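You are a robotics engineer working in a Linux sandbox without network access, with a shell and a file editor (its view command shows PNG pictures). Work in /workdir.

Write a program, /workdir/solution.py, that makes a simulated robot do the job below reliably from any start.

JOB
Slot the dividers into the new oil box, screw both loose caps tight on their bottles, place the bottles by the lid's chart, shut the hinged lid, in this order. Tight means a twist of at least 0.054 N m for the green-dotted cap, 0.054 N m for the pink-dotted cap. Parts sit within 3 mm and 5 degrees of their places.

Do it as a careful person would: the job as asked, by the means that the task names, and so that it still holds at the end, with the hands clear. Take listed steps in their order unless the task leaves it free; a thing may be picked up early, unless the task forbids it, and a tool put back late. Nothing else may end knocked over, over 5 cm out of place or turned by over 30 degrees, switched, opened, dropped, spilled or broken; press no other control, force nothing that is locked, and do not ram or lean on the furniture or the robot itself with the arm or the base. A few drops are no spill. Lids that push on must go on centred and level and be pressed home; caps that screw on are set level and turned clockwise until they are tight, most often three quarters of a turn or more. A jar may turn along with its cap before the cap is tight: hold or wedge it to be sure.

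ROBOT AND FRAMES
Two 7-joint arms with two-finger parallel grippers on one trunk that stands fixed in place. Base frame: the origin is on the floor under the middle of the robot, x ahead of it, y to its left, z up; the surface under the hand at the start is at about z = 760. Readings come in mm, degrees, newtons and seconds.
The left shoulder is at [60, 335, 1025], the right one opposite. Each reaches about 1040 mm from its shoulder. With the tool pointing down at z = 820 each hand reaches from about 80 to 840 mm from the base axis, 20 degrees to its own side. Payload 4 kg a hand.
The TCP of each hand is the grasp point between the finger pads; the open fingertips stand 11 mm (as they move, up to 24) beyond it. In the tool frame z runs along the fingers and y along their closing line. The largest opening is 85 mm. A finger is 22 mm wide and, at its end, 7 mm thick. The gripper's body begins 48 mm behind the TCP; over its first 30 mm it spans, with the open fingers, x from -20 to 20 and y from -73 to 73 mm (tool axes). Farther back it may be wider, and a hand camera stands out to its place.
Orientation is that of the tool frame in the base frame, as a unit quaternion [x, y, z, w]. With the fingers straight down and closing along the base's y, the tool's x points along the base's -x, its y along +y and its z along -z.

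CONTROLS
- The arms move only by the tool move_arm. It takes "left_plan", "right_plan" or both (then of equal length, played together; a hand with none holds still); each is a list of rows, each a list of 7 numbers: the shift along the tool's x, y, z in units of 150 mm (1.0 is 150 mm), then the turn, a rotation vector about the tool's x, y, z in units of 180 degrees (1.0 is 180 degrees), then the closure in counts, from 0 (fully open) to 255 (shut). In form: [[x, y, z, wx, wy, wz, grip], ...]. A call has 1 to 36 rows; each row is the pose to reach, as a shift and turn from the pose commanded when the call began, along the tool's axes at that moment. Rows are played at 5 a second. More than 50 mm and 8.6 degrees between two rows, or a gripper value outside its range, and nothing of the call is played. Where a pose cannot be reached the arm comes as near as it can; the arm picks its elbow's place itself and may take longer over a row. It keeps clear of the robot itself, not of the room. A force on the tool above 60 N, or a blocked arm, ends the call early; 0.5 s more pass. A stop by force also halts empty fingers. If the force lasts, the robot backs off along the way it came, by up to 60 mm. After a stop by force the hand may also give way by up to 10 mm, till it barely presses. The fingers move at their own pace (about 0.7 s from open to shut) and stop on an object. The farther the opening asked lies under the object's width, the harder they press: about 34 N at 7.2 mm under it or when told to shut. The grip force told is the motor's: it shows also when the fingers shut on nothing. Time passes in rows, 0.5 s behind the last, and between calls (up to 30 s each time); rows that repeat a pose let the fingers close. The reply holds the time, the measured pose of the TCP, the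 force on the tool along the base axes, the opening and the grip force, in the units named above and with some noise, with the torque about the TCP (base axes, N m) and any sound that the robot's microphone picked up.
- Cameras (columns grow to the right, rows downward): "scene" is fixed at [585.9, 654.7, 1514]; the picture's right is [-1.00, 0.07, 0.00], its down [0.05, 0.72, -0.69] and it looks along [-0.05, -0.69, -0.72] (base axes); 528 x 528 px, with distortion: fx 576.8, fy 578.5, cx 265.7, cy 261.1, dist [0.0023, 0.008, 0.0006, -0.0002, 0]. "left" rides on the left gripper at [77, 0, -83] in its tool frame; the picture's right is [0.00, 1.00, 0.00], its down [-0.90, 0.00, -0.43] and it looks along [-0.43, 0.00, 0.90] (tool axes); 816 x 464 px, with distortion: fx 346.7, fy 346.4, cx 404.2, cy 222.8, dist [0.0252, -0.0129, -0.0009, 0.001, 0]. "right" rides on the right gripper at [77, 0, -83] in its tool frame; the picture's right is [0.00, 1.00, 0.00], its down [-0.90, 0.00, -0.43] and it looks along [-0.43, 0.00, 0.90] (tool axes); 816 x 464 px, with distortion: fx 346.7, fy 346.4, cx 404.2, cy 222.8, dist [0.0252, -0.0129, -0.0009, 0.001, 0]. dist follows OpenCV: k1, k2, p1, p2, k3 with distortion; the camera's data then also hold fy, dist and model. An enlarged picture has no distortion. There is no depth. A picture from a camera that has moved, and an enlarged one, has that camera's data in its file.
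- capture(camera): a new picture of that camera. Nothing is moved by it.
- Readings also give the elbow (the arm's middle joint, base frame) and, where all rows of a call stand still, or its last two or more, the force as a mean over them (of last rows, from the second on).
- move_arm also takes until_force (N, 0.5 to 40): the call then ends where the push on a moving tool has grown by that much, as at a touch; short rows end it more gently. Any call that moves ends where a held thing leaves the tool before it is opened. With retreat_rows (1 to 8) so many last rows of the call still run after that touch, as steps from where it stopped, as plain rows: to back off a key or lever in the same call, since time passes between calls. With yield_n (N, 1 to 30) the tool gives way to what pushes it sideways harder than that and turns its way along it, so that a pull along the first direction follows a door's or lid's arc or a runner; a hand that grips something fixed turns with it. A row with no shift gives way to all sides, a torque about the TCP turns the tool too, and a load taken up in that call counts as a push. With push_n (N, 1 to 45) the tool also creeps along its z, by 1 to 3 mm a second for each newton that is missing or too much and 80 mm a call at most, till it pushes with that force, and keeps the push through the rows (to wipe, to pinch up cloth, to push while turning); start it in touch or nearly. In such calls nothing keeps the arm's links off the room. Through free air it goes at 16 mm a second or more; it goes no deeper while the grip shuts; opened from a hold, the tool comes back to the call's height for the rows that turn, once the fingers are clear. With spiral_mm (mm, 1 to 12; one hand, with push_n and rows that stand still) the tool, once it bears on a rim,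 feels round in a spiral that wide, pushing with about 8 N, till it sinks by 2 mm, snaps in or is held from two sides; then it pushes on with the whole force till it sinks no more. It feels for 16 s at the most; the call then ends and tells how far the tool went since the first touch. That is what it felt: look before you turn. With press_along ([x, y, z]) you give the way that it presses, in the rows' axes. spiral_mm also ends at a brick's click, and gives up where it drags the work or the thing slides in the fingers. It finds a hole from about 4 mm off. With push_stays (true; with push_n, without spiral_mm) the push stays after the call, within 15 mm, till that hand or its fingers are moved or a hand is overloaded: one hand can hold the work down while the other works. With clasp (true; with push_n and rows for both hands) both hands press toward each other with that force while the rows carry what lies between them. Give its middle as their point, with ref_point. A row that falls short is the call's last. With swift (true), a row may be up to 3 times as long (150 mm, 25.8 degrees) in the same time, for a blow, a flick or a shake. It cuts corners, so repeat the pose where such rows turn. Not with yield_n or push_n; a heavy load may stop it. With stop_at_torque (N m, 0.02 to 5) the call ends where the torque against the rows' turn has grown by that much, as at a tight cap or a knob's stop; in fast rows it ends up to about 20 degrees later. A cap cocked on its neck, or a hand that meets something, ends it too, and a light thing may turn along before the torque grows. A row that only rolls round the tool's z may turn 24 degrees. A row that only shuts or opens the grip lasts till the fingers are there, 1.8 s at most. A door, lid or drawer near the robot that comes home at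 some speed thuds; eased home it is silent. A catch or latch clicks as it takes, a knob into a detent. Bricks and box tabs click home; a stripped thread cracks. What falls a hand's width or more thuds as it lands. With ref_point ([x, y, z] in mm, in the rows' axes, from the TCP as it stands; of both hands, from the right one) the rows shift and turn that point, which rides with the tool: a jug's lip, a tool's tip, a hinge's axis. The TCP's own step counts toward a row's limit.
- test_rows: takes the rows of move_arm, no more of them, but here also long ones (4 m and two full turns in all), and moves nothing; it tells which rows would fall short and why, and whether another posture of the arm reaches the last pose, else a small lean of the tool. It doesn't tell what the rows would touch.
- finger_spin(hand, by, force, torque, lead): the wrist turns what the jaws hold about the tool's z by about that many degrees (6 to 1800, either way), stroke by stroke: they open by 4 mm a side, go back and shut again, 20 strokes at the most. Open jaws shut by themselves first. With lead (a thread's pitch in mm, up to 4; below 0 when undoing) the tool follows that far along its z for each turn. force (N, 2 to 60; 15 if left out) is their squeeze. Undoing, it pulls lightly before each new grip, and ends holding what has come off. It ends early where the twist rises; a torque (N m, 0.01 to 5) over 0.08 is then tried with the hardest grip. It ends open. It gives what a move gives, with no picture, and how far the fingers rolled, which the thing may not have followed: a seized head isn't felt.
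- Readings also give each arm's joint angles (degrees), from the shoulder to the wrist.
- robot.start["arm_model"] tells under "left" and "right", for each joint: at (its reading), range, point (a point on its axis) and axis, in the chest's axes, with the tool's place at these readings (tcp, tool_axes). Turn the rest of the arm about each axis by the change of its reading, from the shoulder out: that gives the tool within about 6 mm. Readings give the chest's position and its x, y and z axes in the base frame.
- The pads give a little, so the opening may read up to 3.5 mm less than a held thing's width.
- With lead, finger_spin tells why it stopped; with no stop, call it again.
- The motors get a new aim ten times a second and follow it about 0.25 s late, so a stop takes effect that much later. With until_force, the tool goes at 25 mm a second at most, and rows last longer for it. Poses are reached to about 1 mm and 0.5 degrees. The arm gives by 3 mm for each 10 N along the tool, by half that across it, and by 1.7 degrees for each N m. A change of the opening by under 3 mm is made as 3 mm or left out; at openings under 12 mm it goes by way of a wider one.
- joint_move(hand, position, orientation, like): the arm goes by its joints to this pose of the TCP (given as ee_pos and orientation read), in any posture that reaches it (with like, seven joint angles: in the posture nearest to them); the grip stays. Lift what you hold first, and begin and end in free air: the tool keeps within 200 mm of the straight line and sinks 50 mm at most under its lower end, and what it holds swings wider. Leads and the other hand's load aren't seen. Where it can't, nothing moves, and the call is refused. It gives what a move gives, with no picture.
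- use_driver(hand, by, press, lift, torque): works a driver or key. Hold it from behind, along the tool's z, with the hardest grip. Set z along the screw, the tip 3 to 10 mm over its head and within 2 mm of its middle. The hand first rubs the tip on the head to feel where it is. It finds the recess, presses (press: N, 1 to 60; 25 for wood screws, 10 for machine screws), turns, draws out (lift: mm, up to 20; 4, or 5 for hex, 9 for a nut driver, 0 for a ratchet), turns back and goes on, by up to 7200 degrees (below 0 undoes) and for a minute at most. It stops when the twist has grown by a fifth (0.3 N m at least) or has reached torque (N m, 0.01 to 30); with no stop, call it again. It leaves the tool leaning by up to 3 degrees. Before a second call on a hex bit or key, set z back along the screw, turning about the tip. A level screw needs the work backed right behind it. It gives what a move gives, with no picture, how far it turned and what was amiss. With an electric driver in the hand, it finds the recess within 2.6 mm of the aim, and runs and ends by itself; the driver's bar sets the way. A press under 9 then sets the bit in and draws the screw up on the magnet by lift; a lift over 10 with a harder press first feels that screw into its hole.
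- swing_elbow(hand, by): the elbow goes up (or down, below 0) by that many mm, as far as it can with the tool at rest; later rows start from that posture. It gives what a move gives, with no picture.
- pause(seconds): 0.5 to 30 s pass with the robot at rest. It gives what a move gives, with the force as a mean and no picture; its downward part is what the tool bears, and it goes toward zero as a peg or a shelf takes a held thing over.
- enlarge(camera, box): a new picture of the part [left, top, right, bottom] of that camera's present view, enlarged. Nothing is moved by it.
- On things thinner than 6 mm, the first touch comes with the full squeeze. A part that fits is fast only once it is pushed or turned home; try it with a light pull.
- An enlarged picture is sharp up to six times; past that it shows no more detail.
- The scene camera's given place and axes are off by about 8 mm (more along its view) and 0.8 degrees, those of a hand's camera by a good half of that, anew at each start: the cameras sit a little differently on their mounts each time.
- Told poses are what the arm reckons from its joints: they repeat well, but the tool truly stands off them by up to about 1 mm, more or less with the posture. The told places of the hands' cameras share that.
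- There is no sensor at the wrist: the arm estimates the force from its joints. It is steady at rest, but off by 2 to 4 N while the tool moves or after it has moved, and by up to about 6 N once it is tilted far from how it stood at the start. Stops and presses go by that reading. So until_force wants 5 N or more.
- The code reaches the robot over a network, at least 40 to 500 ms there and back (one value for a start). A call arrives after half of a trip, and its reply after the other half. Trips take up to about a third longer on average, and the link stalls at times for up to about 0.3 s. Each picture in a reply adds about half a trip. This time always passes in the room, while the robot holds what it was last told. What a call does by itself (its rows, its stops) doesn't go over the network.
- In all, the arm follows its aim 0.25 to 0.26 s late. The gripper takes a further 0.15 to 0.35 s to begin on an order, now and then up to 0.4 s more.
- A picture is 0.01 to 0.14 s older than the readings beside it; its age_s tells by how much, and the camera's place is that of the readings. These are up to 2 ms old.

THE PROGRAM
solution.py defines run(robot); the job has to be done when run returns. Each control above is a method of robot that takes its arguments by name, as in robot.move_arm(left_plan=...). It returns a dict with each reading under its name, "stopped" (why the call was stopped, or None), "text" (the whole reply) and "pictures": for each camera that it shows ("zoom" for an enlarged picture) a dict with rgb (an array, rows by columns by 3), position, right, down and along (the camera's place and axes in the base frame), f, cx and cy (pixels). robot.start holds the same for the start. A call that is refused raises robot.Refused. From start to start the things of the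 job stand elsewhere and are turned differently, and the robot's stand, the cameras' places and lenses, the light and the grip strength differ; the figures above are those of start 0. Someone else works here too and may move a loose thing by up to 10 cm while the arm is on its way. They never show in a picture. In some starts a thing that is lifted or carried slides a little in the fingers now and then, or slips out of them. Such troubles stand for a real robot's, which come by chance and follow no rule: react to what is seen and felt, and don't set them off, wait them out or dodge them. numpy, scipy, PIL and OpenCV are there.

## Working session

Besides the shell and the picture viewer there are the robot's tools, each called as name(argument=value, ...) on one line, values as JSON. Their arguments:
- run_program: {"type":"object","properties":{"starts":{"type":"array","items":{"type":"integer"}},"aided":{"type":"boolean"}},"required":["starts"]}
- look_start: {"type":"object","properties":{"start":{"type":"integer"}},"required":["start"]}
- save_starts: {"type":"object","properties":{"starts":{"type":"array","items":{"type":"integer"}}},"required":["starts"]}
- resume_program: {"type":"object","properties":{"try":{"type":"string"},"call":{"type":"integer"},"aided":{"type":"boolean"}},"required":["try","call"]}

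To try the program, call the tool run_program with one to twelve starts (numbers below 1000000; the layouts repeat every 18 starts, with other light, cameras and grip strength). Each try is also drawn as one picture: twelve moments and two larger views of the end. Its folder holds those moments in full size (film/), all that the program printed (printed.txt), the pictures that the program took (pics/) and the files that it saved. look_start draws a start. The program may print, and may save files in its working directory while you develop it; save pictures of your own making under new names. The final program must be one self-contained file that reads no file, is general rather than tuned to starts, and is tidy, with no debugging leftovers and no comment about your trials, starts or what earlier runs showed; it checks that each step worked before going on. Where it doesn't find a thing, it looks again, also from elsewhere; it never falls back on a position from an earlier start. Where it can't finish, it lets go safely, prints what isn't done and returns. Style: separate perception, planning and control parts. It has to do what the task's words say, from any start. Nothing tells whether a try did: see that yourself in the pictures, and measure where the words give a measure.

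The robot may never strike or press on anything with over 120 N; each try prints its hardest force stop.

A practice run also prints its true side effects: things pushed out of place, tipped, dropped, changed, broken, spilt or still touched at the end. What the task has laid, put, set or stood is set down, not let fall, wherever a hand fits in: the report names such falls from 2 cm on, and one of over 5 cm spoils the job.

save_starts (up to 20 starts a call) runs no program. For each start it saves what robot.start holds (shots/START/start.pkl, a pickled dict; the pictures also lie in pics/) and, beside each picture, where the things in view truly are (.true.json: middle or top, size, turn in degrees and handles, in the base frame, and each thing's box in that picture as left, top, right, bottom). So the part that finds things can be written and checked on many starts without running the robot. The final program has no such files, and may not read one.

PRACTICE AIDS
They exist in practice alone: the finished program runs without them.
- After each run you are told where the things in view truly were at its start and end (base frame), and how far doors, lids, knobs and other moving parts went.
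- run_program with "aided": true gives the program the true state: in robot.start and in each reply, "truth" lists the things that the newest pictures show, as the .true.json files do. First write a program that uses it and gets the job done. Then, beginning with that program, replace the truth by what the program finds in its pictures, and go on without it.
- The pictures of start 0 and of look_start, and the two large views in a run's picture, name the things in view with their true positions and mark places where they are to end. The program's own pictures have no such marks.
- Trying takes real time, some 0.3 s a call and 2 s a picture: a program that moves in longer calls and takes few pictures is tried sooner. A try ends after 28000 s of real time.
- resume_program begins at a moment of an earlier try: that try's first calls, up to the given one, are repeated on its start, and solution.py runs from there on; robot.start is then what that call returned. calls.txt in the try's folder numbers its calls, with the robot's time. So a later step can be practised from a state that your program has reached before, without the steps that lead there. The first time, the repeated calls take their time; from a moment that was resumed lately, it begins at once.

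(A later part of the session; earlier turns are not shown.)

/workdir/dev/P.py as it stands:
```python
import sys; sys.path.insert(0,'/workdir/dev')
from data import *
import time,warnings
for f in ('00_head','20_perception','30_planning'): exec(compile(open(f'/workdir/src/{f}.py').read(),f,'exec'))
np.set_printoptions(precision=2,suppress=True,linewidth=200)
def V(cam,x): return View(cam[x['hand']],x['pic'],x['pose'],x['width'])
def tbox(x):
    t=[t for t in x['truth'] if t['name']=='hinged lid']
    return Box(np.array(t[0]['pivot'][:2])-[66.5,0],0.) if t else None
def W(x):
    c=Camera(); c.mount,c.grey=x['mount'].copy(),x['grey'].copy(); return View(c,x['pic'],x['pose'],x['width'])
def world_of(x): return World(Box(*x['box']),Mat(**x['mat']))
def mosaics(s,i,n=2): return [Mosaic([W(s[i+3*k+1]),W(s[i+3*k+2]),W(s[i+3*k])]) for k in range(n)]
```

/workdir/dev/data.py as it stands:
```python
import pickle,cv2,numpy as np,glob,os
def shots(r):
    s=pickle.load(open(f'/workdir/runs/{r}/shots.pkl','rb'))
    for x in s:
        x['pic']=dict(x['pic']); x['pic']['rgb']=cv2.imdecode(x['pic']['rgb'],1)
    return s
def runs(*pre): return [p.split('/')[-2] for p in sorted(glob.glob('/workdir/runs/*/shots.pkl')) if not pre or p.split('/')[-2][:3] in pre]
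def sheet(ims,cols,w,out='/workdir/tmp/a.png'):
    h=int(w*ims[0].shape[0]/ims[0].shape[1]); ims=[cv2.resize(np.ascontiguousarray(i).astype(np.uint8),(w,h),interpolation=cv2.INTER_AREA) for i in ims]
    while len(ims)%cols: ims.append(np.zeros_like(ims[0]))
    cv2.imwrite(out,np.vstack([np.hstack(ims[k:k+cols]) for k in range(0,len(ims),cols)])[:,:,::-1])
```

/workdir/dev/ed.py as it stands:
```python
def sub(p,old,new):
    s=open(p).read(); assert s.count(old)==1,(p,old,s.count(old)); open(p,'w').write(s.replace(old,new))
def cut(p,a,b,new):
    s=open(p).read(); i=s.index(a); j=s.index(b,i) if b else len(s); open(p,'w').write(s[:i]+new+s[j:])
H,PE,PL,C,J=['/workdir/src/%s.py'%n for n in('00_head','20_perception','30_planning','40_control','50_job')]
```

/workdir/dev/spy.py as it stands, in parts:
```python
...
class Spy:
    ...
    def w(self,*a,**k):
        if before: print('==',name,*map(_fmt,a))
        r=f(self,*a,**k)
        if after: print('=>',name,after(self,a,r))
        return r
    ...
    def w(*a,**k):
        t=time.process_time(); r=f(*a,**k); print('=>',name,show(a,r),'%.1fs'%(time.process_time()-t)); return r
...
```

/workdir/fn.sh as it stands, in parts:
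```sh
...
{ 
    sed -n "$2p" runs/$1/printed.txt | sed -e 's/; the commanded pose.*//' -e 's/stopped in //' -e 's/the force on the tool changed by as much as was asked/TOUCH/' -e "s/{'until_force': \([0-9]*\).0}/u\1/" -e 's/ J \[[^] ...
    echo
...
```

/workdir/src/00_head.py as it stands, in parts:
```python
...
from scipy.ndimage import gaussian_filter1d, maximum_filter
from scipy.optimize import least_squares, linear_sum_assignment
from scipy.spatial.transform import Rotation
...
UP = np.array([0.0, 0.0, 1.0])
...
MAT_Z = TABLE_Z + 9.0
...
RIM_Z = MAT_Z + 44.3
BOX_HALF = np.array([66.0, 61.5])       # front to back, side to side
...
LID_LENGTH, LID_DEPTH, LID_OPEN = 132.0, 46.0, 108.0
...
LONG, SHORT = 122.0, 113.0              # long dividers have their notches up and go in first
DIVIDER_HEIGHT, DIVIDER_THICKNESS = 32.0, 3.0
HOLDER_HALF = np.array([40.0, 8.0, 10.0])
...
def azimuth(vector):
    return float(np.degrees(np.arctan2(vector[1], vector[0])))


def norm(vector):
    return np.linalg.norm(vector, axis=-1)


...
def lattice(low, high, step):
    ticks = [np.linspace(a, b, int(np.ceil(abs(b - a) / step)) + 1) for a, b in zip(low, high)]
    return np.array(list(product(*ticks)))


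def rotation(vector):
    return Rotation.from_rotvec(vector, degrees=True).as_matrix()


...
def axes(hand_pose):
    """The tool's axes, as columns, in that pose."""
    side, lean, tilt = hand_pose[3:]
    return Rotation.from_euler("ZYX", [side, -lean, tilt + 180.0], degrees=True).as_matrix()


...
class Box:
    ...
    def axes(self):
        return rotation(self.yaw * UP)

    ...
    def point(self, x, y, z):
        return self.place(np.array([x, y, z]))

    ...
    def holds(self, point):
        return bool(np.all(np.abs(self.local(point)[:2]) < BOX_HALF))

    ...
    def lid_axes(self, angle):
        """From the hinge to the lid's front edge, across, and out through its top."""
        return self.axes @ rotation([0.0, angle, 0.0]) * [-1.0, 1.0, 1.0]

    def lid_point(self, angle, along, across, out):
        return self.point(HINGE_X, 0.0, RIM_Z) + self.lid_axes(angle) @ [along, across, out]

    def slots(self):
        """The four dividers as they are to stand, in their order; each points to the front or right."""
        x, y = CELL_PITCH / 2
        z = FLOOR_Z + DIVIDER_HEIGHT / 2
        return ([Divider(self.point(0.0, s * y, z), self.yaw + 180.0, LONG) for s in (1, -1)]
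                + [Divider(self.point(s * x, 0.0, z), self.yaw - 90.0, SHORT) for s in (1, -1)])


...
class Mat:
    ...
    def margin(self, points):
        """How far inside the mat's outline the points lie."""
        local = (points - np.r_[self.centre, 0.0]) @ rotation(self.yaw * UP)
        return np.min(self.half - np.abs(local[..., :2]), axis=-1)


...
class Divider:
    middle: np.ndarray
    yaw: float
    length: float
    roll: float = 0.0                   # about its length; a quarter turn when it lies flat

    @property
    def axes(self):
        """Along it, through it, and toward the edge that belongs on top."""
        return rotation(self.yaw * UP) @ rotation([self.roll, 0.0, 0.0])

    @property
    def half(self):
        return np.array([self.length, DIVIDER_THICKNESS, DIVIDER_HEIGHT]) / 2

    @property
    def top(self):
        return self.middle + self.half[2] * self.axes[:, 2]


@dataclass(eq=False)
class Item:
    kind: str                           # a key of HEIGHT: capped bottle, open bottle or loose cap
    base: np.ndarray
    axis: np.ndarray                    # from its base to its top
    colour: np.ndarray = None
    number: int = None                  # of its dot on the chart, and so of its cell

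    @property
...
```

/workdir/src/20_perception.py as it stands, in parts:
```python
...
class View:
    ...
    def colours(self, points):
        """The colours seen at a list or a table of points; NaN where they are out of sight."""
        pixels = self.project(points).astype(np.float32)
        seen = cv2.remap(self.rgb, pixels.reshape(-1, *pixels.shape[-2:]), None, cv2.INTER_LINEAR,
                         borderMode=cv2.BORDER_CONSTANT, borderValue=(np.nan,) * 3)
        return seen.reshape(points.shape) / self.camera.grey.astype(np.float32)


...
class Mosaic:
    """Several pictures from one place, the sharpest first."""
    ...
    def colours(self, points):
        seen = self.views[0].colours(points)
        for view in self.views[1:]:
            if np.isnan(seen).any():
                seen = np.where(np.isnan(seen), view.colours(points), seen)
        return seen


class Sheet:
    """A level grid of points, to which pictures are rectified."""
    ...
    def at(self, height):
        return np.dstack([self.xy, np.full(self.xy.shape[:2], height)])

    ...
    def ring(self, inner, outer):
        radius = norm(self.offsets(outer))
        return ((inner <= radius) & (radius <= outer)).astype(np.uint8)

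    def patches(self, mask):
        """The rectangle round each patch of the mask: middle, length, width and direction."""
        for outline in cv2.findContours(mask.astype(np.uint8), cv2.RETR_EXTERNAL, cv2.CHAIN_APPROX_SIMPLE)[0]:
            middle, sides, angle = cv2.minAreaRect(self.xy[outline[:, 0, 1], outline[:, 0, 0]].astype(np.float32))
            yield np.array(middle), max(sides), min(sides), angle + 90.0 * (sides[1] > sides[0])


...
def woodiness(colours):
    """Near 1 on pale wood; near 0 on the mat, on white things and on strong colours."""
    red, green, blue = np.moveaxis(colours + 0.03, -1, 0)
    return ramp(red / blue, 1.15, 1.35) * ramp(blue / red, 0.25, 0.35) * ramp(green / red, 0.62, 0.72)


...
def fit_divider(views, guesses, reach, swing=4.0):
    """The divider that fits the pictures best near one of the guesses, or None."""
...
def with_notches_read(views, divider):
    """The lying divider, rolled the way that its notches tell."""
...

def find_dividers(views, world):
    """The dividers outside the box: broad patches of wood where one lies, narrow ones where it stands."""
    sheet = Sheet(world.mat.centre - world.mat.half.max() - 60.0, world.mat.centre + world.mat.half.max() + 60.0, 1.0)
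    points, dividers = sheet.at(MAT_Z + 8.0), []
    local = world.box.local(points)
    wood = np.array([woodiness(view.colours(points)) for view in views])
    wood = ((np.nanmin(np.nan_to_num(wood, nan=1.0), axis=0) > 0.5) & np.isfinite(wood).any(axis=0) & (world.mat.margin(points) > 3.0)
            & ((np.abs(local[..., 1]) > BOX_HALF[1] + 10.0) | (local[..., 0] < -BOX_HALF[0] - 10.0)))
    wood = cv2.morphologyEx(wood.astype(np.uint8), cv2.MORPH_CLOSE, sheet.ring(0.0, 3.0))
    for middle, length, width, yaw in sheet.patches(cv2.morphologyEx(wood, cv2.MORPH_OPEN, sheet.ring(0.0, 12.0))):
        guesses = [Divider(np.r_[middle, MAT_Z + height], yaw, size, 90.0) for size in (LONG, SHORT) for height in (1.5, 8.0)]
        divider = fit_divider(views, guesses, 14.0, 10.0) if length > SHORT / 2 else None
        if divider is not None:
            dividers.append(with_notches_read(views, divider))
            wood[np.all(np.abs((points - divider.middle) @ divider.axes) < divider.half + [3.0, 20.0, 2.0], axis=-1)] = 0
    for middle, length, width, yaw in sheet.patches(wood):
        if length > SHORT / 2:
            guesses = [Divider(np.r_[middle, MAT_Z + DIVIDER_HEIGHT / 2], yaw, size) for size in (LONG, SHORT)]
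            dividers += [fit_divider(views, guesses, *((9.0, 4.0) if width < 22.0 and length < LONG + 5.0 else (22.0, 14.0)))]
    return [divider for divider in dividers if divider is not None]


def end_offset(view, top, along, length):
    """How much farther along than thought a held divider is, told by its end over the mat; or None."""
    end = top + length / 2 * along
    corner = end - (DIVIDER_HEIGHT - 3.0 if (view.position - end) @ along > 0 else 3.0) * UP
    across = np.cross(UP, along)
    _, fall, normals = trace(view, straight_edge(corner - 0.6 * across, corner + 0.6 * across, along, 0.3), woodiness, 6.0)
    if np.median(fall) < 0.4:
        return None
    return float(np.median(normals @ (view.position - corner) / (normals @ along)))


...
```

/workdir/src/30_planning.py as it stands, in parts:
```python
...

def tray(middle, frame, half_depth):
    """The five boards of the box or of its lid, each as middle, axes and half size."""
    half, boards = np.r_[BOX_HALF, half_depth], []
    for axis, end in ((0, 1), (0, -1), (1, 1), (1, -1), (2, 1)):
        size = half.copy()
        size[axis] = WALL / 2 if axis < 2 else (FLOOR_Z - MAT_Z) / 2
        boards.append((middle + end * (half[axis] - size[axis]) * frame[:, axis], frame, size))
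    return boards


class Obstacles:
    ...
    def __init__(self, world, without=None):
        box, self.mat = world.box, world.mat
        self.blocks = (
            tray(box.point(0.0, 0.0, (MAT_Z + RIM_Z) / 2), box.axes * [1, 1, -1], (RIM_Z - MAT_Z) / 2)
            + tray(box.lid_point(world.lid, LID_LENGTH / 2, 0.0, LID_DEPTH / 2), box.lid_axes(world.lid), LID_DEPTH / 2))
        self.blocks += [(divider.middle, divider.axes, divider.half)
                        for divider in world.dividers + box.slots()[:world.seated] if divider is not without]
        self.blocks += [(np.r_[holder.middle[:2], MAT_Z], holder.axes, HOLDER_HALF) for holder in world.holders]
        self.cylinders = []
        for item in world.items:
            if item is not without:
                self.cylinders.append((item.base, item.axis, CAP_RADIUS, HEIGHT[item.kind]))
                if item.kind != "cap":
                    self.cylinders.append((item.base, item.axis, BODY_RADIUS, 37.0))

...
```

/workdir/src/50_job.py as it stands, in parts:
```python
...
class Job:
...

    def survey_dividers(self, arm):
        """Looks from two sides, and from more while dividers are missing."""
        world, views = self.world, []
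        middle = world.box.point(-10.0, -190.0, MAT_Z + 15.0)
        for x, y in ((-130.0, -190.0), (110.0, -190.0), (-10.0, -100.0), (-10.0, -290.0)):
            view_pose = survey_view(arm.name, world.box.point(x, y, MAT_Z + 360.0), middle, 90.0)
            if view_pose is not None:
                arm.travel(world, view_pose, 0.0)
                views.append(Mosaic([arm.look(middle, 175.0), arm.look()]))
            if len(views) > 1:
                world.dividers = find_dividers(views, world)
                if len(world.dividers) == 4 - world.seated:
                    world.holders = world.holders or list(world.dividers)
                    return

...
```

```bash
cd /workdir; for r in 012_start0 012_start9 014_start22 014_start53 014_start9 018_start0; do echo "## $r"; grep -n -B7 -A1 "slipped" runs/$r/printed.txt | sed -e 's/; the commanded pose.*//' -e 's/ J \[[^]]*\]//' | cut -c1-190 | tail -10; done
```

```text
## 012_start0
34-  r move 5  [586.4, -28.4, 940.6] 180 8 -4 F [0.8, -2.2, 0.4] w 85.1 0 t 69.3 
35-== insert ['', '', ''] t 69.3
36-  r move 14  [559.6, -215.3, 856.3] 90 -0 0 F [1.1, -0.7, 1.4] w 23.9 0 t 73.5 
37-  r move 1  [558.8, -214.5, 830.2] 90 -0 0 F [1.5, -0.7, 2.2] w 23.9 0 t 74.8 
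38-  r move 4 {'until_force': 6.0} [559.1, -214.9, 811.1] 90 -0 0 F [1.6, -0.2, 3.2] w 23.9 0 t 76.4 
39-  r move 1  [559.3, -215.0, 811.5] 90 -0 -0 F [2.4, -0.1, 3.0] w 2.8 28 t 77.9 
40-  r move 8  [571.4, -164.3, 874.5] 90 -0 0 F [0.7, 1.7, 1.0] w 0.0 26 t 79.2 ['stopped in row 4 (right hand): the held thing left the tool
41:!! SETBACK the thing slipped out of the fingers
42-  r move 1  [571.5, -164.2, 874.5] 90 -0 0 F [2.1, 0.5, 0.8] w 12.0 0 t 80.7 
## 012_start9
10-  r move 3  [531.3, -46.7, 982.9] 90 10 0 F [0.3, -2.0, 0.7] w 85.3 0 t 35.5 
11-== insert ['', '', ''] t 35.5
12-  r move 5  [560.4, -64.8, 857.4] 90 -0 0 F [1.3, 0.6, 0.5] w 24.5 0 t 38.5 
13-  r move 1  [560.1, -64.7, 830.5] 90 0 0 F [1.4, 0.7, -2.4] w 24.5 0 t 40.3 
14-  r move 4 {'until_force': 6.0} [559.8, -65.4, 811.0] 90 -0 0 F [1.9, 0.6, 0.2] w 24.5 0 t 42.0 
15-  r move 1  [560.0, -65.1, 811.7] 90 0 0 F [1.4, 0.6, 0.0] w 2.9 38 t 43.7 
16-  r move 17  [559.3, -65.0, 920.7] 90 -0 -0 F [3.1, -0.8, -0.4] w 0.0 31 t 45.4 ['stopped in row 4 (right hand): the held thing left the tool
17:!! SETBACK the thing slipped out of the fingers
18-  r move 1  [559.2, -65.2, 920.8] 90 -0 0 F [2.2, 0.4, 0.7] w 11.9 0 t 47.6 
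## 014_start22
84-== insert ['', '', ''] t 93.5
85-  r move 7  [457.7, -115.1, 857.5] -90 -0 -0 F [0.7, -2.9, 1.2] w 24.5 0 t 96.0 
86-  r move 1  [459.1, -114.1, 829.7] -90 0 -0 F [-0.5, -0.4, 0.6] w 24.5 0 t 96.9 
87-  r move 4 {'until_force': 6.0} [459.6, -114.8, 811.5] -90 0 0 F [0.9, -1.1, 3.6] w 24.5 0 t 98.2 
88-  r move 1  [459.6, -114.8, 811.7] -90 0 0 F [0.9, -1.1, 3.7] w 2.8 24 t 99.6 
89-      HELD r short divider [0.1, 0.6, 26.7] tilt 180 lean 0
90-  r move 1  [459.7, -114.9, 834.1] -90 -0 0 F [0.1, -3.2, -0.4] w 0.0 18 t 100.4 
91:!! SETBACK the thing slipped out of the fingers
92-  r move 1  [459.5, -115.3, 833.4] -90 -0 0 F [0.5, -3.0, 0.1] w 12.1 0 t 101.7 
## 014_start53
53-== insert ['', '', ''] t 75.8
54-  r move 14  [608.8, -214.9, 856.3] 90 0 0 F [2.5, 0.8, -0.8] w 23.9 0 t 80.0 
55-  r move 1  [610.7, -215.3, 830.0] 90 -0 0 F [1.7, -0.3, -1.7] w 23.9 0 t 81.3 
56-  r move 4 {'until_force': 6.0} [609.3, -214.6, 811.2] 90 -0 0 F [1.2, 1.2, -1.2] w 23.9 0 t 82.8 
57-  r move 1  [609.5, -214.7, 811.5] 90 -0 0 F [1.5, 1.2, -1.0] w 2.9 36 t 84.1 
58-      HELD r short divider [-0.2, -0.5, 26.5] tilt 180 lean 0
59-  r move 1  [609.8, -214.5, 834.4] 90 -0 -0 F [0.8, 1.7, 0.1] w 0.0 25 t 85.0 
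60:!! SETBACK the thing slipped out of the fingers
61-  r move 1  [609.9, -214.8, 834.2] 90 -0 0 F [0.8, 1.6, 0.0] w 12.1 0 t 86.6 
## 014_start9
76-  r move 1  [460.0, -64.8, 812.0] -90 -0 0 F [2.0, -1.8, 1.6] w 2.9 37 t 114.5 
77-      HELD r short divider [0.3, 0.0, 27.0] tilt 180 lean 0
78-  r move 1  [459.9, -64.8, 834.4] -90 -0 0 F [2.3, -0.5, -0.5] w 2.9 38 t 115.6 
79-      HELD r short divider [0.2, -1.1, 27.4] tilt 180 lean 0
80-      TRUE short divider [461.0, -65.0, 807.0] -90.0 180
81-  r move 7  [480.5, 12.9, 872.8] -90 0 0 F [3.8, -1.6, 0.2] w 0.0 35 t 117.9 ['stopped in row 4 (right hand): the held thing left the tool
82-      TRUE short divider [453.0, -64.0, 780.0] -84.0 90
83:!! SETBACK the thing slipped out of the fingers
84-  r move 1  [480.1, 12.9, 872.6] -90 0 0 F [2.4, -0.9, -0.4] w 11.9 0 t 120.1 
## 018_start0
56-  shot 19 take_divider
57-=> fit_divider div122[660.1, -216.2, 801.0]@89.5 0.0s
58-  r 45 move 1  [660.3, -215.8, 830.3] 90 0 -0 F [1.3, 0.4, -0.2] w 23.9 0 t 91.5 
59-  r 46 move 4 {'until_force': 6.0} [659.7, -216.1, 812.0] 90 0 -0 F [0.5, 0.9, -0.5] w 23.9 0 t 93.1 
60-  r 47 move 1  [659.8, -216.1, 811.9] 90 0 -0 F [0.7, 1.1, -0.5] w 2.8 29 t 94.6 
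61-      HELD r long divider [1.1, 0.1, 26.9] tilt 0
62-  r 48 move 4  [660.3, -215.9, 862.8] 90 0 0 F [2.6, 0.3, -0.9] w 0.0 28 t 96.2 ['stopped in row 4 (right hand): the held thing left the tool
63:Setback: the thing slipped out of the fingers
64-== let_go left
```

```bash
cd /workdir; for d in runs/0{15,16,17,18,19,20,21}*; do echo "$d $(grep -c slipped $d/printed.txt) $(grep -c '^== insert' $d/printed.txt) $(tail -1 $d/printed.txt)"; done
```

```text
runs/015_start0 1 4 END t 711.0 fails 3
runs/015_start100 1 4 END t 658.2 fails 2
runs/015_start113 0 4 END t 605.8 fails 0
runs/015_start9 0 4 END t 895.2 fails 0
runs/016_start198 0 0 END t 78.2 cpu 6
runs/016_start199 0 0 END t 103.9 cpu 9
runs/016_start203 0 0 END t 63.8 cpu 4
runs/017_start198 0 0 END t 78.8 cpu 6
runs/017_start199 0 0 END t 226.2 cpu 83
runs/017_start203 0 0 END t 62.2 cpu 4
runs/017_start206 0 0 END t 126.9 cpu 21
runs/017_start207 0 0 END t 41.2 cpu 4
runs/017_start213 0 0 END t 268.9 cpu 130
runs/018_start0 1 5 END t 1129.7 cpu 96
runs/018_start206 0 8 END t 587.2 cpu 26
runs/019_start0 0 4 END t 1144.8 cpu 51
runs/019_start206 0 4 END t 958.9 cpu 45
runs/020_start0 3 4 END t 1582.0 cpu 62
runs/020_start206 0 4 END t 1214.0 cpu 43
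runs/021_start300 0 4 END t 915.0 cpu 33
runs/021_start301 0 4 END t 975.7 cpu 42
runs/021_start302 0 8 END t 278.8 cpu 10
runs/021_start303 0 5 END t 1141.3 cpu 42
runs/021_start304 0 5 END t 970.9 cpu 43
runs/021_start305 0 4 END t 979.3 cpu 47
runs/021_start307 0 4 END t 1139.2 cpu 56
runs/021_start308 0 4 END t 985.7 cpu 38
runs/021_start309 0 0 END t 260.6 cpu 61
runs/021_start310 0 5 END t 1167.7 cpu 40
```

```bash
cd /workdir/dev; python -c "import scipy,numpy,cv2;print(scipy.__version__,numpy.__version__,cv2.__version__)"; cat > t_w.py <<'EOF'
from P import *
ims=[]
for r,k in (('023_start321',4),('023_start322',2),('021_start302',0),('017_start198',0),('021_start300',0),('021_start304',0)):
    s=shots(r); xs=[x for x in s if x['tag']=='survey_dividers']
    if not xs: continue
    i=k*2 if r[:3]=='023' else 0
    m=Mosaic([W(xs[i]),W(xs[i+1])]); w=world_of(xs[i]); sh=Sheet(w.box.centre+[-260,-400],w.box.centre+[200,150],1.)
    c=m.colours(sh.at(MAT_Z)); ims+=[np.nan_to_num(c*110).clip(0,255)[::-1,::-1],np.repeat(np.nan_to_num(woodiness(c),nan=.3)[::-1,::-1,None]*255,3,2)]
sheet(ims,4,400)
EOF
python t_w.py
```

```text
1.16.1 2.3.5 4.12.0
```

View /workdir/tmp/a.png

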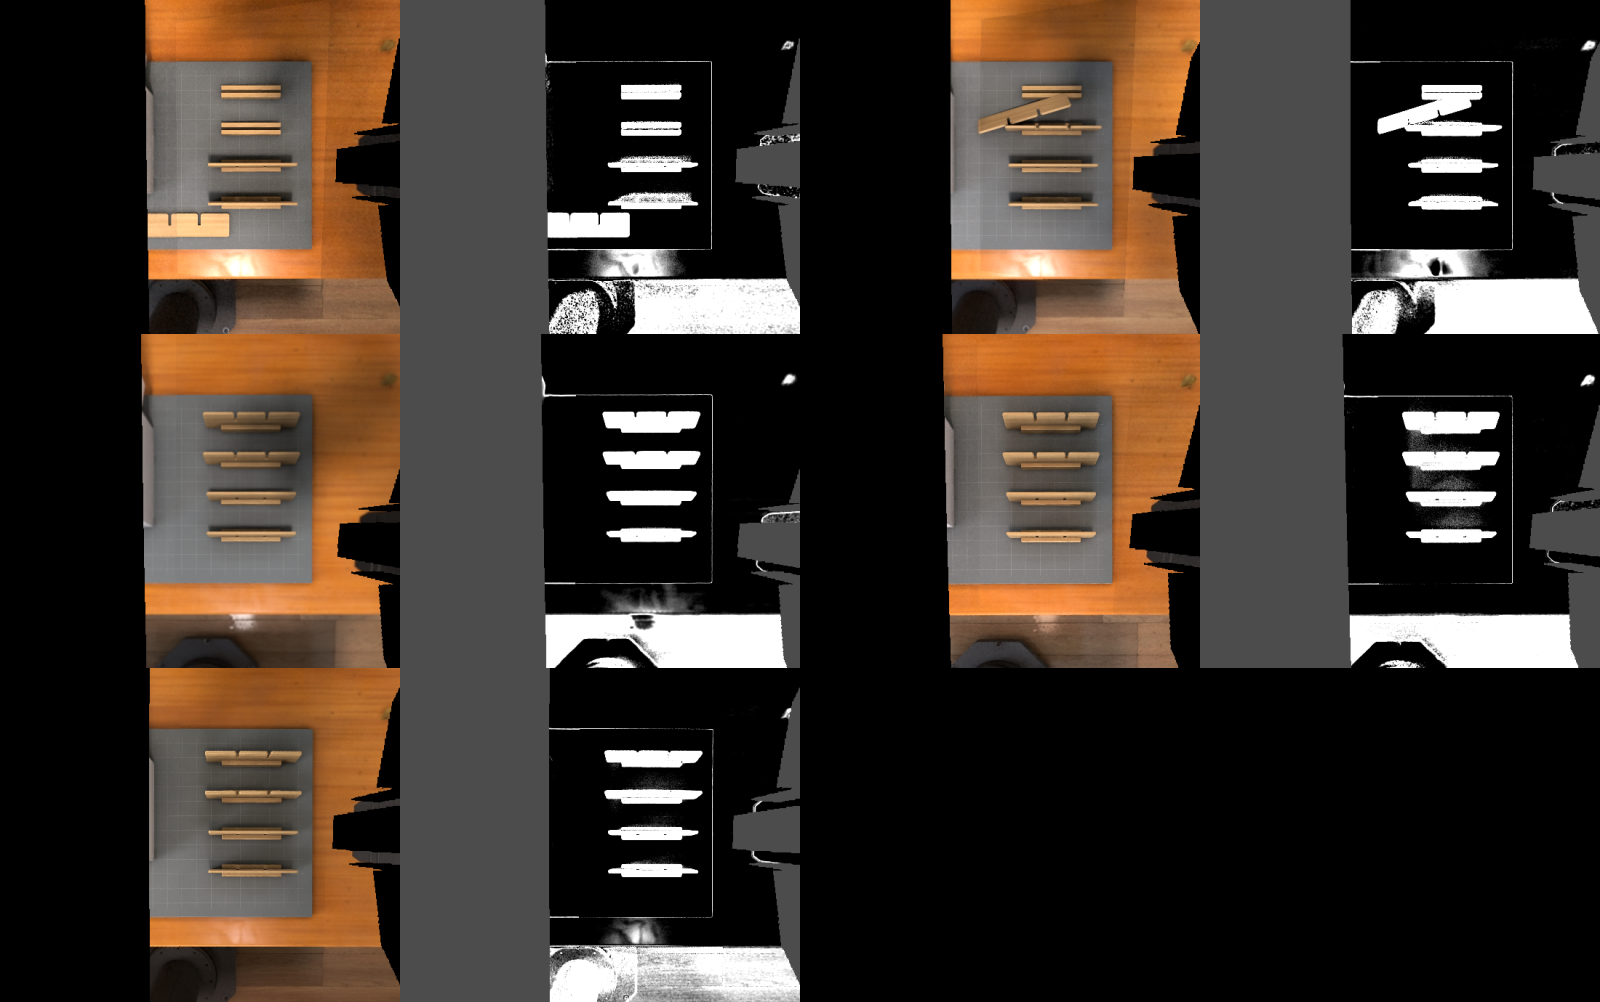

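```bash
cd /workdir/dev; cat > e1.py <<'EOF'
from ed import *
sub(H,"from scipy.optimize import least_squares,","from scipy.optimize import differential_evolution, least_squares,")
sub(H,'''    roll: float = 0.0                   # about its length; a quarter turn when it lies flat
''','''    roll: float = 0.0                   # about its length; a quarter turn when it lies flat
    pitch: float = 0.0
''')
sub(H,'''        return rotation(self.yaw * UP) @ rotation([self.roll, 0.0, 0.0])
''','''        return Rotation.from_euler("ZYX", [self.yaw, self.pitch, self.roll], degrees=True).as_matrix()
''')
sub(H,'''        return self.middle + self.half[2] * self.axes[:, 2]
''','''        return self.middle + self.half[2] * self.axes[:, 2]

    @property
    def block(self):
        return self.middle, self.axes, self.half

    @property
    def holder(self):
        """The block of the holder that it stands in."""
        return np.r_[self.middle[:2], MAT_Z], self.axes, HOLDER_HALF
''')
sub(H,'''    def slots(self):''','''    def blocks(self, angle):
        """The box and its lid, each as middle, axes (the third toward its bottom) and half size."""
        return [(self.point(0.0, 0.0, (MAT_Z + RIM_Z) / 2), self.axes * [1, 1, -1], np.r_[BOX_HALF, (RIM_Z - MAT_Z) / 2]),
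                (self.lid_point(angle, LID_LENGTH / 2, 0.0, LID_DEPTH / 2), self.lid_axes(angle), np.r_[BOX_HALF, LID_DEPTH / 2])]

    def slots(self):''')
sub(PL,'''def tray(middle, frame, half_depth):
    """The five boards of the box or of its lid, each as middle, axes and half size."""
    half, boards = np.r_[BOX_HALF, half_depth], []
''','''def tray(middle, frame, half):
    """The five boards of the box or of its lid, each as middle, axes and half size."""
    boards = []
''')
cut(PL,"        self.blocks = (\n","        self.cylinders = []",'''        self.blocks = [board for block in box.blocks(world.lid) for board in tray(*block)] + world.holders
        self.blocks += [divider.block for divider in world.dividers + box.slots()[:world.seated] if divider is not without]
''')
cut(PE,"def find_dividers(","def end_offset(",'''class WoodMap:
    """What one view shows on the mat's plane: 1 for wood not yet accounted for, -1 for no wood."""

    def __init__(self, view, world):
        self.eye, self.low = view.position, world.box.centre - 380.0
        points = Sheet(self.low, self.low + 760.0, 1.0).at(MAT_Z)
        wood = np.nan_to_num(2.0 * woodiness(view.colours(points)) - 1.0)
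        self.weights = np.where(world.mat.margin(points) > 3.0, wood, np.minimum(wood, 0.0)).astype(np.float32)
        for block in world.box.blocks(world.lid) + world.holders:
            self.account_for(*block)

    def pixels(self, points):
        rays = points - self.eye
        return (self.eye[:2] + rays[..., :2] * (MAT_Z - self.eye[2]) / rays[..., 2:] - self.low)[..., ::-1].astype(np.float32)

    def account_for(self, middle, frame, half):
        corners = middle + lattice(-half - 1.5, half + 1.5, np.inf) @ frame.T
        cv2.fillConvexPoly(self.weights, cv2.convexHull(self.pixels(corners).round().astype(np.int32)), 0.0)

    def at(self, points):
        return cv2.remap(self.weights, self.pixels(points), None, cv2.INTER_LINEAR)

    def cover(self, middles, frames, halves):
        """For each of many plates, the weights summed over its silhouette, in square mm."""
        face = lattice((-0.97, 0.0, -0.9), (0.97, 0.0, 0.9), 0.13)
        sight = np.einsum("ni,nij->nj", middles - self.eye, frames) / (middles - self.eye)[:, 2:]
        areas = 4.0 * halves.prod(axis=1) * np.abs(sight / halves).sum(axis=1)
        return areas * self.at(middles[:, None] + np.einsum("nij,nkj->nki", frames, face * halves[:, None])).mean(axis=1)


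def fit_plate(maps, near):
    """The divider, in whatever attitude, that best covers the wood left over near that point; or None."""
    def plates(numbers):
        x, y, z, yaw, length, roll, pitch = numbers
        return (np.c_[x, y, z], Rotation.from_euler("ZYX", np.c_[yaw, pitch, roll], degrees=True).as_matrix(),
                np.c_[length, np.full((len(x), 2), [DIVIDER_THICKNESS, DIVIDER_HEIGHT])] / 2)

    def cost(numbers):
        middles, frames, halves = plates(numbers)
        sunk = MAT_Z - middles[:, 2] + np.sum(np.abs(frames[:, 2]) * halves, axis=1)
        return 200.0 * np.maximum(sunk, 0.0) - 20.0 * np.minimum(sunk, 0.0) - np.mean([m.cover(middles, frames, halves) for m in maps], axis=0)

    bounds = [*(near[:2, None] + [-50.0, 50.0]), (MAT_Z, MAT_Z + 30.0), (0.0, 180.0), (SHORT, LONG), (-100.0, 100.0), (-12.0, 12.0)]
    best = differential_evolution(cost, bounds, maxiter=120, polish=False, updating="deferred", vectorized=True, seed=0)
    return Divider(best.x[:3], *best.x[3:]) if best.fun < -300.0 else None


def refit(views, world, rough):
    """A roughly known divider, fitted as standing or as lying flat on the mat if it does either."""
    steep = abs(rough.roll) < 45.0
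    middle = np.r_[rough.middle[:2], MAT_Z + (DIVIDER_HEIGHT if steep else DIVIDER_THICKNESS) / 2]
    exact = fit_divider(views, [Divider(middle, rough.yaw, size, 0.0 if steep else 90.0) for size in (LONG, SHORT)], 9.0)
    return exact if steep or exact is None else with_notches_read(views, exact)


def find_dividers(views, world):
    """The dividers outside the box. Those that stand show as narrow patches; the wood left over is fallen ones."""
    sheet, maps = Sheet(world.box.centre - 380.0, world.box.centre + 380.0, 1.0), [WoodMap(view, world) for view in views]
    points = sheet.at(MAT_Z + 8.0)
    wood = np.array([woodiness(view.colours(points)) for view in views])
    wood = (np.nan_to_num(wood, nan=1.0).min(axis=0) > 0.5) & np.isfinite(wood).any(axis=0) & (world.mat.margin(points) > 3.0)
    dividers = [refit(views, world, Divider(np.r_[middle, 0.0], yaw, length))
                for middle, length, width, yaw in sheet.patches(cv2.morphologyEx(wood.astype(np.uint8), cv2.MORPH_CLOSE, sheet.ring(0.0, 3.0)))
                if SHORT - 15.0 < length < LONG + 5.0 and width < 22.0]
    dividers = [divider for divider in dividers if divider is not None]
    while len(dividers) < 4 - world.seated:
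        for wood_map, divider in product(maps, dividers):
            wood_map.account_for(*divider.block)
        left_over = cv2.GaussianBlur(np.maximum(np.mean([wood_map.at(points) for wood_map in maps], axis=0), 0.0), (0, 0), 9.0)
        rough = fit_plate(maps, points.reshape(-1, 3)[left_over.argmax()])
        if rough is None:
            break
        dividers.append(rough)
    return dividers


''')
sub(J,"world.holders or list(world.dividers)","world.holders or [divider.holder for divider in world.dividers]")
EOF
python e1.py; sed -i 's/int(np.ceil(abs(b - a) \/ step)) + 1) for a, b in zip(low, high)/int(np.ceil(abs(b - a) \/ step)) + 1) for a, b in zip(low, high)/' ../src/00_head.py
sed -i 's/lattice(-half - 1.5, half + 1.5, np.inf)/lattice(-half - 1.5, half + 1.5, 200.0)/' ../src/20_perception.py
cat > t_fd.py <<'EOF'
import sys
from P import *
def tdiv(t): return Divider(np.array(t['centre']),t['yaw'],t['size'][0])
for r in runs(*sys.argv[1:]):
    s=shots(r); xs=[x for x in s if x['tag']=='experiment']
    sv=[]; prev=-9
    for i,x in enumerate(s):
        if x['tag']=='survey_dividers' and x['target'] is not None:
            if i-prev>2: sv.append([])
            sv[-1].append(Mosaic([W(x),W(s[i+1])])); sv[-1][-1].x=x; prev=i
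    ex=[]
    for k in range(0,len(xs),3):
        ex.append([W(x) for x in xs[k:k+3]]); ex[-1][-1].x=xs[k+2]
    holders=[]; seen=set()
    for g in sv+ex:
        if len(g)<2: continue
        x=g[-1].x; T=[t for t in x['truth'] if 'divider' in t['name']]
        key=str([(t['centre'],t['tilt']) for t in T])
        if key in seen: continue
        seen.add(key)
        w=world_of(x); w.holders=holders; inbox=[t for t in T if w.box.holds(np.array(t['centre']))]; w.seated=len(inbox); T=[t for t in T if t not in inbox]
        t0=time.time(); ds=find_dividers(g,w);  row=[]
        holders=holders or [d.holder for d in ds]
        for t in T:
            d=min(ds,key=lambda d:norm(d.middle-t['centre']),default=None); stand=t['tilt'] in(0,180)
            if d is None or norm((d.middle-t['centre'])[:2])>12: row.append('MISS%d'%t['tilt']); continue
            e=(d.middle-t['centre']); ok=d.length==t['size'][0] and bool(d.roll)!=stand
            row.append('.' if ok and stand and norm(e)<2.2 else '[%d]%s L%.0f y%.0f r%.0f p%.0f'%(t['tilt'],e.round(0).astype(int).tolist(),d.length-t['size'][0],(d.yaw-t['yaw']+90)%180-90,d.roll,d.pitch))
        print(r[-3:],len(g),len(ds),*row,'%.1fs'%(time.time()-t0))
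EOF
python t_fd.py 021 022 023
```

```text
300 2 4 . . . . 0.7s
301 2 4 . . . . 0.6s
302 2 4 . . . . 0.7s
303 2 4 . . . . 0.6s
303 2 3 . . . 0.7s
304 2 4 . . . . 0.6s
304 2 3 . . . 0.5s
305 2 4 . [180][2, 0, -4] L0 y-0 r54 p1 [0][2, -3, -3] L-4 y-0 r44 p0 . 1.3s
307 2 4 . . . . 0.6s
308 2 4 . . . [180][4, -1, 0] L0 y-0 r-20 p-0 0.9s
310 2 4 . . . . 0.6s
320 2 4 . . [0][-2, -3, -1] L-4 y-0 r26 p0 . 0.8s
320 3 4 [69][1, -2, -1] L-0 y1 r-78 p-1 . [0][-1, -3, 0] L-1 y1 r1 p0 . 1.7s
320 3 4 [69][2, -3, -3] L-2 y-0 r98 p-0 . [0][0, -3, 0] L-2 y0 r3 p0 [180][1, -5, 0] L9 y0 r0 p0 1.8s
320 3 3 [69][1, -2, -3] L-1 y1 r99 p-0 . MISS0 . 1.7s
320 3 4 [69][1, -2, -2] L-0 y-0 r-81 p-1 . [0][0, -3, 2] L-4 y1 r3 p2 . 1.7s
321 2 4 [0][-3, 2, -1] L-3 y-0 r25 p-0 [180][0, 1, 5] L0 y-1 r37 p-8 . [180][4, -1, -1] L1 y-0 r-32 p-0 1.6s
321 3 1 [35][0, -1, -4] L-2 y0 r-44 p-2 MISS180 MISS3 MISS180 1.6s
321 3 4 [85][1, 0, -1] L-0 y-1 r-77 p3 MISS180 [98][-5, 4, 0] L-9 y-1 r-98 p4 MISS180 2.7s
321 3 4 [87][3, 2, 0] L-0 y1 r-75 p3 MISS87 MISS91 . 2.0s
321 3 4 [87][2, 3, -3] L-0 y0 r92 p3 MISS87 MISS91 [165][6, -5, -2] L7 y1 r45 p-1 2.4s
322 2 4 . . . . 0.6s
322 3 4 [30][0, -3, -5] L-1 y0 r-38 p3 . [0][0, 1, 5] L-0 y-0 r5 p4 . 1.9s
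322 3 4 [0][1, -3, 0] L-6 y-0 r10 p-0 . [90][3, -2, 2] L-0 y-1 r90 p-2 . 1.7s
322 3 4 [0][1, -3, 0] L-4 y-0 r9 p0 [105][-1, 2, -2] L9 y-1 r77 p1 [90][3, -2, 2] L-0 y-0 r89 p-2 . 2.1s
322 3 4 [0][1, 1, 1] L-0 y-0 r9 p1 [105][-1, 2, -3] L9 y-1 r78 p0 [90][3, -2, 1] L-0 y-1 r-90 p-0 [68][0, -2, -1] L1 y-1 r73 p-0 2.2s
323 2 4 . . . . 0.6s
323 3 4 . . . . 0.7s
323 3 4 . . . [180][2, 1, 0] L0 y2 r-2 p-0 1.1s
321 2 4 [0][-3, 0, -1] L-9 y1 r23 p0 [180][-1, -3, 6] L0 y-2 r41 p-9 [0][3, 1, -3] L-6 y-0 r-42 p0 . 1.5s
321 2 3 [180][1, 0, 0] L0 y0 r-14 p-0 [90][-2, 2, 1] L-0 y1 r89 p-0 [180][-1, -1, 1] L2 y-0 r-7 p-1 1.8s
321 2 3 [180][0, 0, 0] L0 y0 r-15 p0 [90][0, -2, 3] L-1 y-1 r-83 p-0 [180][0, 0, 1] L1 y0 r-7 p1 1.5s
321 4 3 . [90][-1, -3, 6] L-3 y1 r-86 p-4 . 1.7s
322 2 4 . . . . 0.6s
322 4 3 [44][0, 1, -5] L-3 y-0 r-56 p2 . MISS4 . 2.5s
```

```bash
cd /workdir/dev; cat > e1.py <<'EOF'
from ed import *
cut(PE,"def refit(","def end_offset(",'''def refit(views, rough):
    """A roughly known divider, fitted as standing or as lying flat, whichever it nearly does; or None."""
    if 15.0 < abs(rough.roll) < 55.0:
        return None
    roll, height = (0.0, DIVIDER_HEIGHT) if abs(rough.roll) < 45.0 else (90.0, DIVIDER_THICKNESS)
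    exact = fit_divider(views, [Divider(np.r_[rough.middle[:2], MAT_Z + height / 2], rough.yaw, size, roll) for size in (LONG, SHORT)], 9.0)
    return with_notches_read(views, exact) if roll and exact else exact


def upright_strips(views, world, sheet):
    """Where wood seems to rise straight up from the mat, as rough dividers."""
    wood = np.array([woodiness(view.colours(sheet.at(MAT_Z + height))) for view in views for height in (8.0, 26.0)])
    wood = (np.nan_to_num(wood, nan=1.0).min(axis=0) > 0.5) & np.isfinite(wood).any(axis=0) & (world.mat.margin(sheet.at(MAT_Z)) > 3.0)
    return [Divider(middle, yaw, length)
            for middle, length, width, yaw in sheet.patches(cv2.morphologyEx(wood.astype(np.uint8), cv2.MORPH_CLOSE, sheet.ring(0.0, 3.0)))
            if SHORT - 15.0 < length < LONG + 15.0 and width < 15.0]


def find_dividers(views, world):
    """The dividers outside the box: first those that stand, then fallen ones in the wood that is left over."""
    sheet, dividers = Sheet(world.box.centre - 380.0, world.box.centre + 380.0, 1.0), []
    for rough in upright_strips(views, world, sheet) + [Divider(middle, azimuth(frame[:, 0]), LONG) for middle, frame, _ in world.holders]:
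        if all(norm(divider.middle[:2] - rough.middle[:2]) > 15.0 for divider in dividers):
            dividers += filter(None, [refit(views, rough)])
    points, maps = sheet.at(MAT_Z + 8.0), [WoodMap(view, world) for view in views]
    while len(dividers) < 4 - world.seated:
        for wood_map, divider in product(maps, dividers):
            wood_map.account_for(*divider.block)
        left_over = cv2.GaussianBlur(np.maximum(np.mean([wood_map.at(points) for wood_map in maps], axis=0), 0.0), (0, 0), 9.0)
        rough = fit_plate(maps, points.reshape(-1, 3)[left_over.argmax()])
        if rough is None:
            break
        dividers.append(refit(views, rough) or rough)
    return dividers


''')
sub(PE,"    return Divider(best.x[:3]","    print('   gain %.0f'%-best.fun,end='')\n    return Divider(best.x[:3]")
EOF
python e1.py; python t_fd.py 016 017 018 019 020 021 022 023 2>&1 | tail -50
```

```text
Traceback (most recent call last):
  File "/workdir/dev/t_fd.py", line 13, in <module>
    ex.append([W(x) for x in xs[k:k+3]]); ex[-1][-1].x=xs[k+2]
                                                       ~~^^^^^
IndexError: list index out of range
```

```bash
cd /workdir/dev; python t_fd.py 020 021 022 023 2>&1 | tail -50
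```

```text
rt0 2 4 . . . . 0.9s
206 2 4 . . . . 0.9s
300 2 4 . . . . 0.9s
301 2 4 . . . . 0.8s
302 2 4 . . . . 0.8s
303 2 4 . . . . 0.7s
303 2 3 . . . 0.9s
304 2 4 . . . . 0.7s
304 2 3 . . . 0.7s
   gain 1858305 2 4 . . [0][1, -3, -2] L-3 y0 r38 p0 . 1.1s
307 2 4 . . . . 0.8s
   gain 2086   gain 1631308 2 4 . [180][4, -1, 0] L0 y0 r-20 p-0 . [180][4, -1, 0] L0 y-0 r-21 p-0 1.4s
310 2 4 . . . . 0.8s
320 2 4 . . . . 0.8s
   gain 3149320 3 4 [69][0, -1, -6] L0 y0 r-90 p0 . . [180][-1, -5, 0] L9 y-1 r0 p0 1.9s
   gain 3191320 3 4 [69][0, -1, -6] L0 y0 r-90 p0 . . . 2.1s
   gain 3162320 3 4 [69][0, -1, -6] L0 y-0 r-90 p0 . . . 2.0s
   gain 3183320 3 4 [69][0, -1, -6] L0 y0 r-90 p0 . . . 1.9s
   gain 1640   gain 1438   gain 977321 2 4 [0][-3, 2, -1] L-3 y-0 r25 p-0 [180][0, 1, 5] L0 y-1 r37 p-8 . [180][4, -1, -1] L1 y-0 r-32 p-0 2.1s
   gain 2314   gain 262321 3 3 [35][0, -2, -2] L-1 y-0 r-44 p4 [180][0, -5, 0] L9 y-0 r0 p0 MISS3 . 2.7s
   gain 3502   gain 1635321 3 4 MISS85 . [98][-2, -4, 2] L-0 y-0 r63 p-1 . 2.8s
   gain 3493   gain 1945   gain 1368321 3 4 [87][3, 2, 0] L-0 y1 r-75 p3 MISS87 MISS91 . 3.8s
   gain 3438   gain 2001   gain 1321   gain 655321 3 4 [87][2, 3, -3] L-0 y0 r92 p3 MISS87 MISS91 [165][6, -5, -2] L7 y1 r45 p-1 4.4s
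   gain 2042322 2 4 . . . [180][3, -1, -1] L0 y0 r-26 p-0 1.2s
   gain 813322 3 4 [30][1, -3, -2] L-0 y1 r-38 p-6 . . . 2.3s
   gain 3945322 3 4 . . [90][1, -1, 0] L0 y-1 r90 p0 . 1.9s
   gain 3924   gain 2562322 3 4 . [105][-1, 3, -3] L9 y-0 r-93 p-2 [90][1, 0, 0] L0 y-0 r90 p0 . 2.6s
   gain 3898   gain 2522   gain 2854322 3 4 . [105][-1, 3, -3] L8 y-1 r81 p0 [90][1, 0, 0] L0 y-1 r90 p0 [68][1, -2, -6] L0 y-0 r-90 p0 3.4s
323 2 4 . . . . 0.8s
323 3 4 . . . . 1.0s
   gain 792323 3 4 . . . . 1.7s
   gain 1656   gain 1009   gain 1463321 2 4 [0][-3, 0, -1] L-8 y0 r24 p0 [180][-1, -1, 7] L0 y2 r39 p10 . [180][3, -2, -2] L0 y0 r-38 p-0 2.0s
   gain 3883321 2 3 . [90][-2, 1, 0] L0 y0 r90 p0 . 1.6s
   gain 3793321 2 3 . [90][-1, 0, 0] L0 y0 r90 p0 . 1.5s
   gain 1383321 4 3 . [90][-1, -3, 6] L-3 y1 r-86 p-4 . 3.3s
   gain 2024322 2 4 . . . [180][3, 0, -1] L0 y-1 r-24 p-0 1.3s
   gain 2649322 4 4 [44][0, 1, -5] L-1 y-0 r-54 p2 . [4][0, -1, 0] L0 y0 r0 p0 . 2.6s
```

```bash
cd /workdir/dev; cat > t_w.py <<'EOF'
from P import *
ims=[]
for r in ('021_start305','021_start308','023_start321','023_start322'):
    s=shots(r); xs=[x for x in s if x['tag']=='survey_dividers']
    ms=[Mosaic([W(xs[i]),W(xs[i+1])]) for i in (0,2)]; w=world_of(xs[0]); sh=Sheet(w.box.centre+[-130,-290],w.box.centre+[120,-100],.5)
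    for m in ms: ims+=[np.nan_to_num(m.colours(sh.at(MAT_Z+26))*110).clip(0,255)[::-1,::-1]]
    wood = np.array([woodiness(view.colours(sh.at(MAT_Z + height))) for view in ms for height in (8.0, 26.0)]).min(axis=0)
    ims+=[np.repeat(np.nan_to_num(wood,nan=.3)[::-1,::-1,None]*255,3,2)]
    sheet_=Sheet(w.box.centre - 380.0, w.box.centre + 380.0, 1.0)
    for d in upright_strips(ms,w,sheet_): print(r,d.middle,d.yaw,d.length,refit(ms,d))
sheet(ims,6,270)
EOF
python t_w.py | cut -c1-200
```

```text
021_start305 [ 709.43 -215.86] 90.0 123.00001525878906 Divider(middle=array([ 710.43, -215.56,  785.  ]), yaw=np.float64(90.0), length=122.0, roll=0.0, pitch=0.0)
021_start305 [ 611.93 -215.36] 90.0 114.0 Divider(middle=array([ 610.53, -215.66,  785.  ]), yaw=np.float64(90.0), length=113.0, roll=0.0, pitch=0.0)
021_start305 [ 562.93 -215.86] 90.0 113.00001525878906 Divider(middle=array([ 560.63, -215.56,  785.  ]), yaw=np.float64(90.0), length=113.0, roll=0.0, pitch=0.0)
021_start308 [ 559.76 -216.13] 90.0 123.0 Divider(middle=array([ 560.46, -215.83,  785.  ]), yaw=np.float64(90.0), length=122.0, roll=0.0, pitch=0.0)
021_start308 [ 513.76 -216.13] 90.0 123.0 Divider(middle=array([ 510.46, -215.83,  785.  ]), yaw=np.float64(90.0), length=122.0, roll=0.0, pitch=0.0)
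023_start321 [ 562.53 -215.76] 90.0 123.00001525878906 Divider(middle=array([ 559.23, -215.06,  785.  ]), yaw=np.float64(90.0), length=122.0, roll=0.0, pitch=0.0)
023_start322 [ 609.42 -215.91] 90.0 123.00001525878906 Divider(middle=array([ 610.12, -215.61,  785.  ]), yaw=np.float64(90.0), length=122.0, roll=0.0, pitch=0.0)
023_start322 [ 561.42 -215.41] 90.0 122.00001525878906 Divider(middle=array([ 560.12, -215.41,  785.  ]), yaw=np.float64(90.0), length=122.0, roll=0.0, pitch=0.0)
023_start322 [ 512.92 -215.91] 90.0 113.00001525878906 Divider(middle=array([ 510.22, -215.21,  785.  ]), yaw=np.float64(90.0), length=113.0, roll=0.0, pitch=0.0)
```

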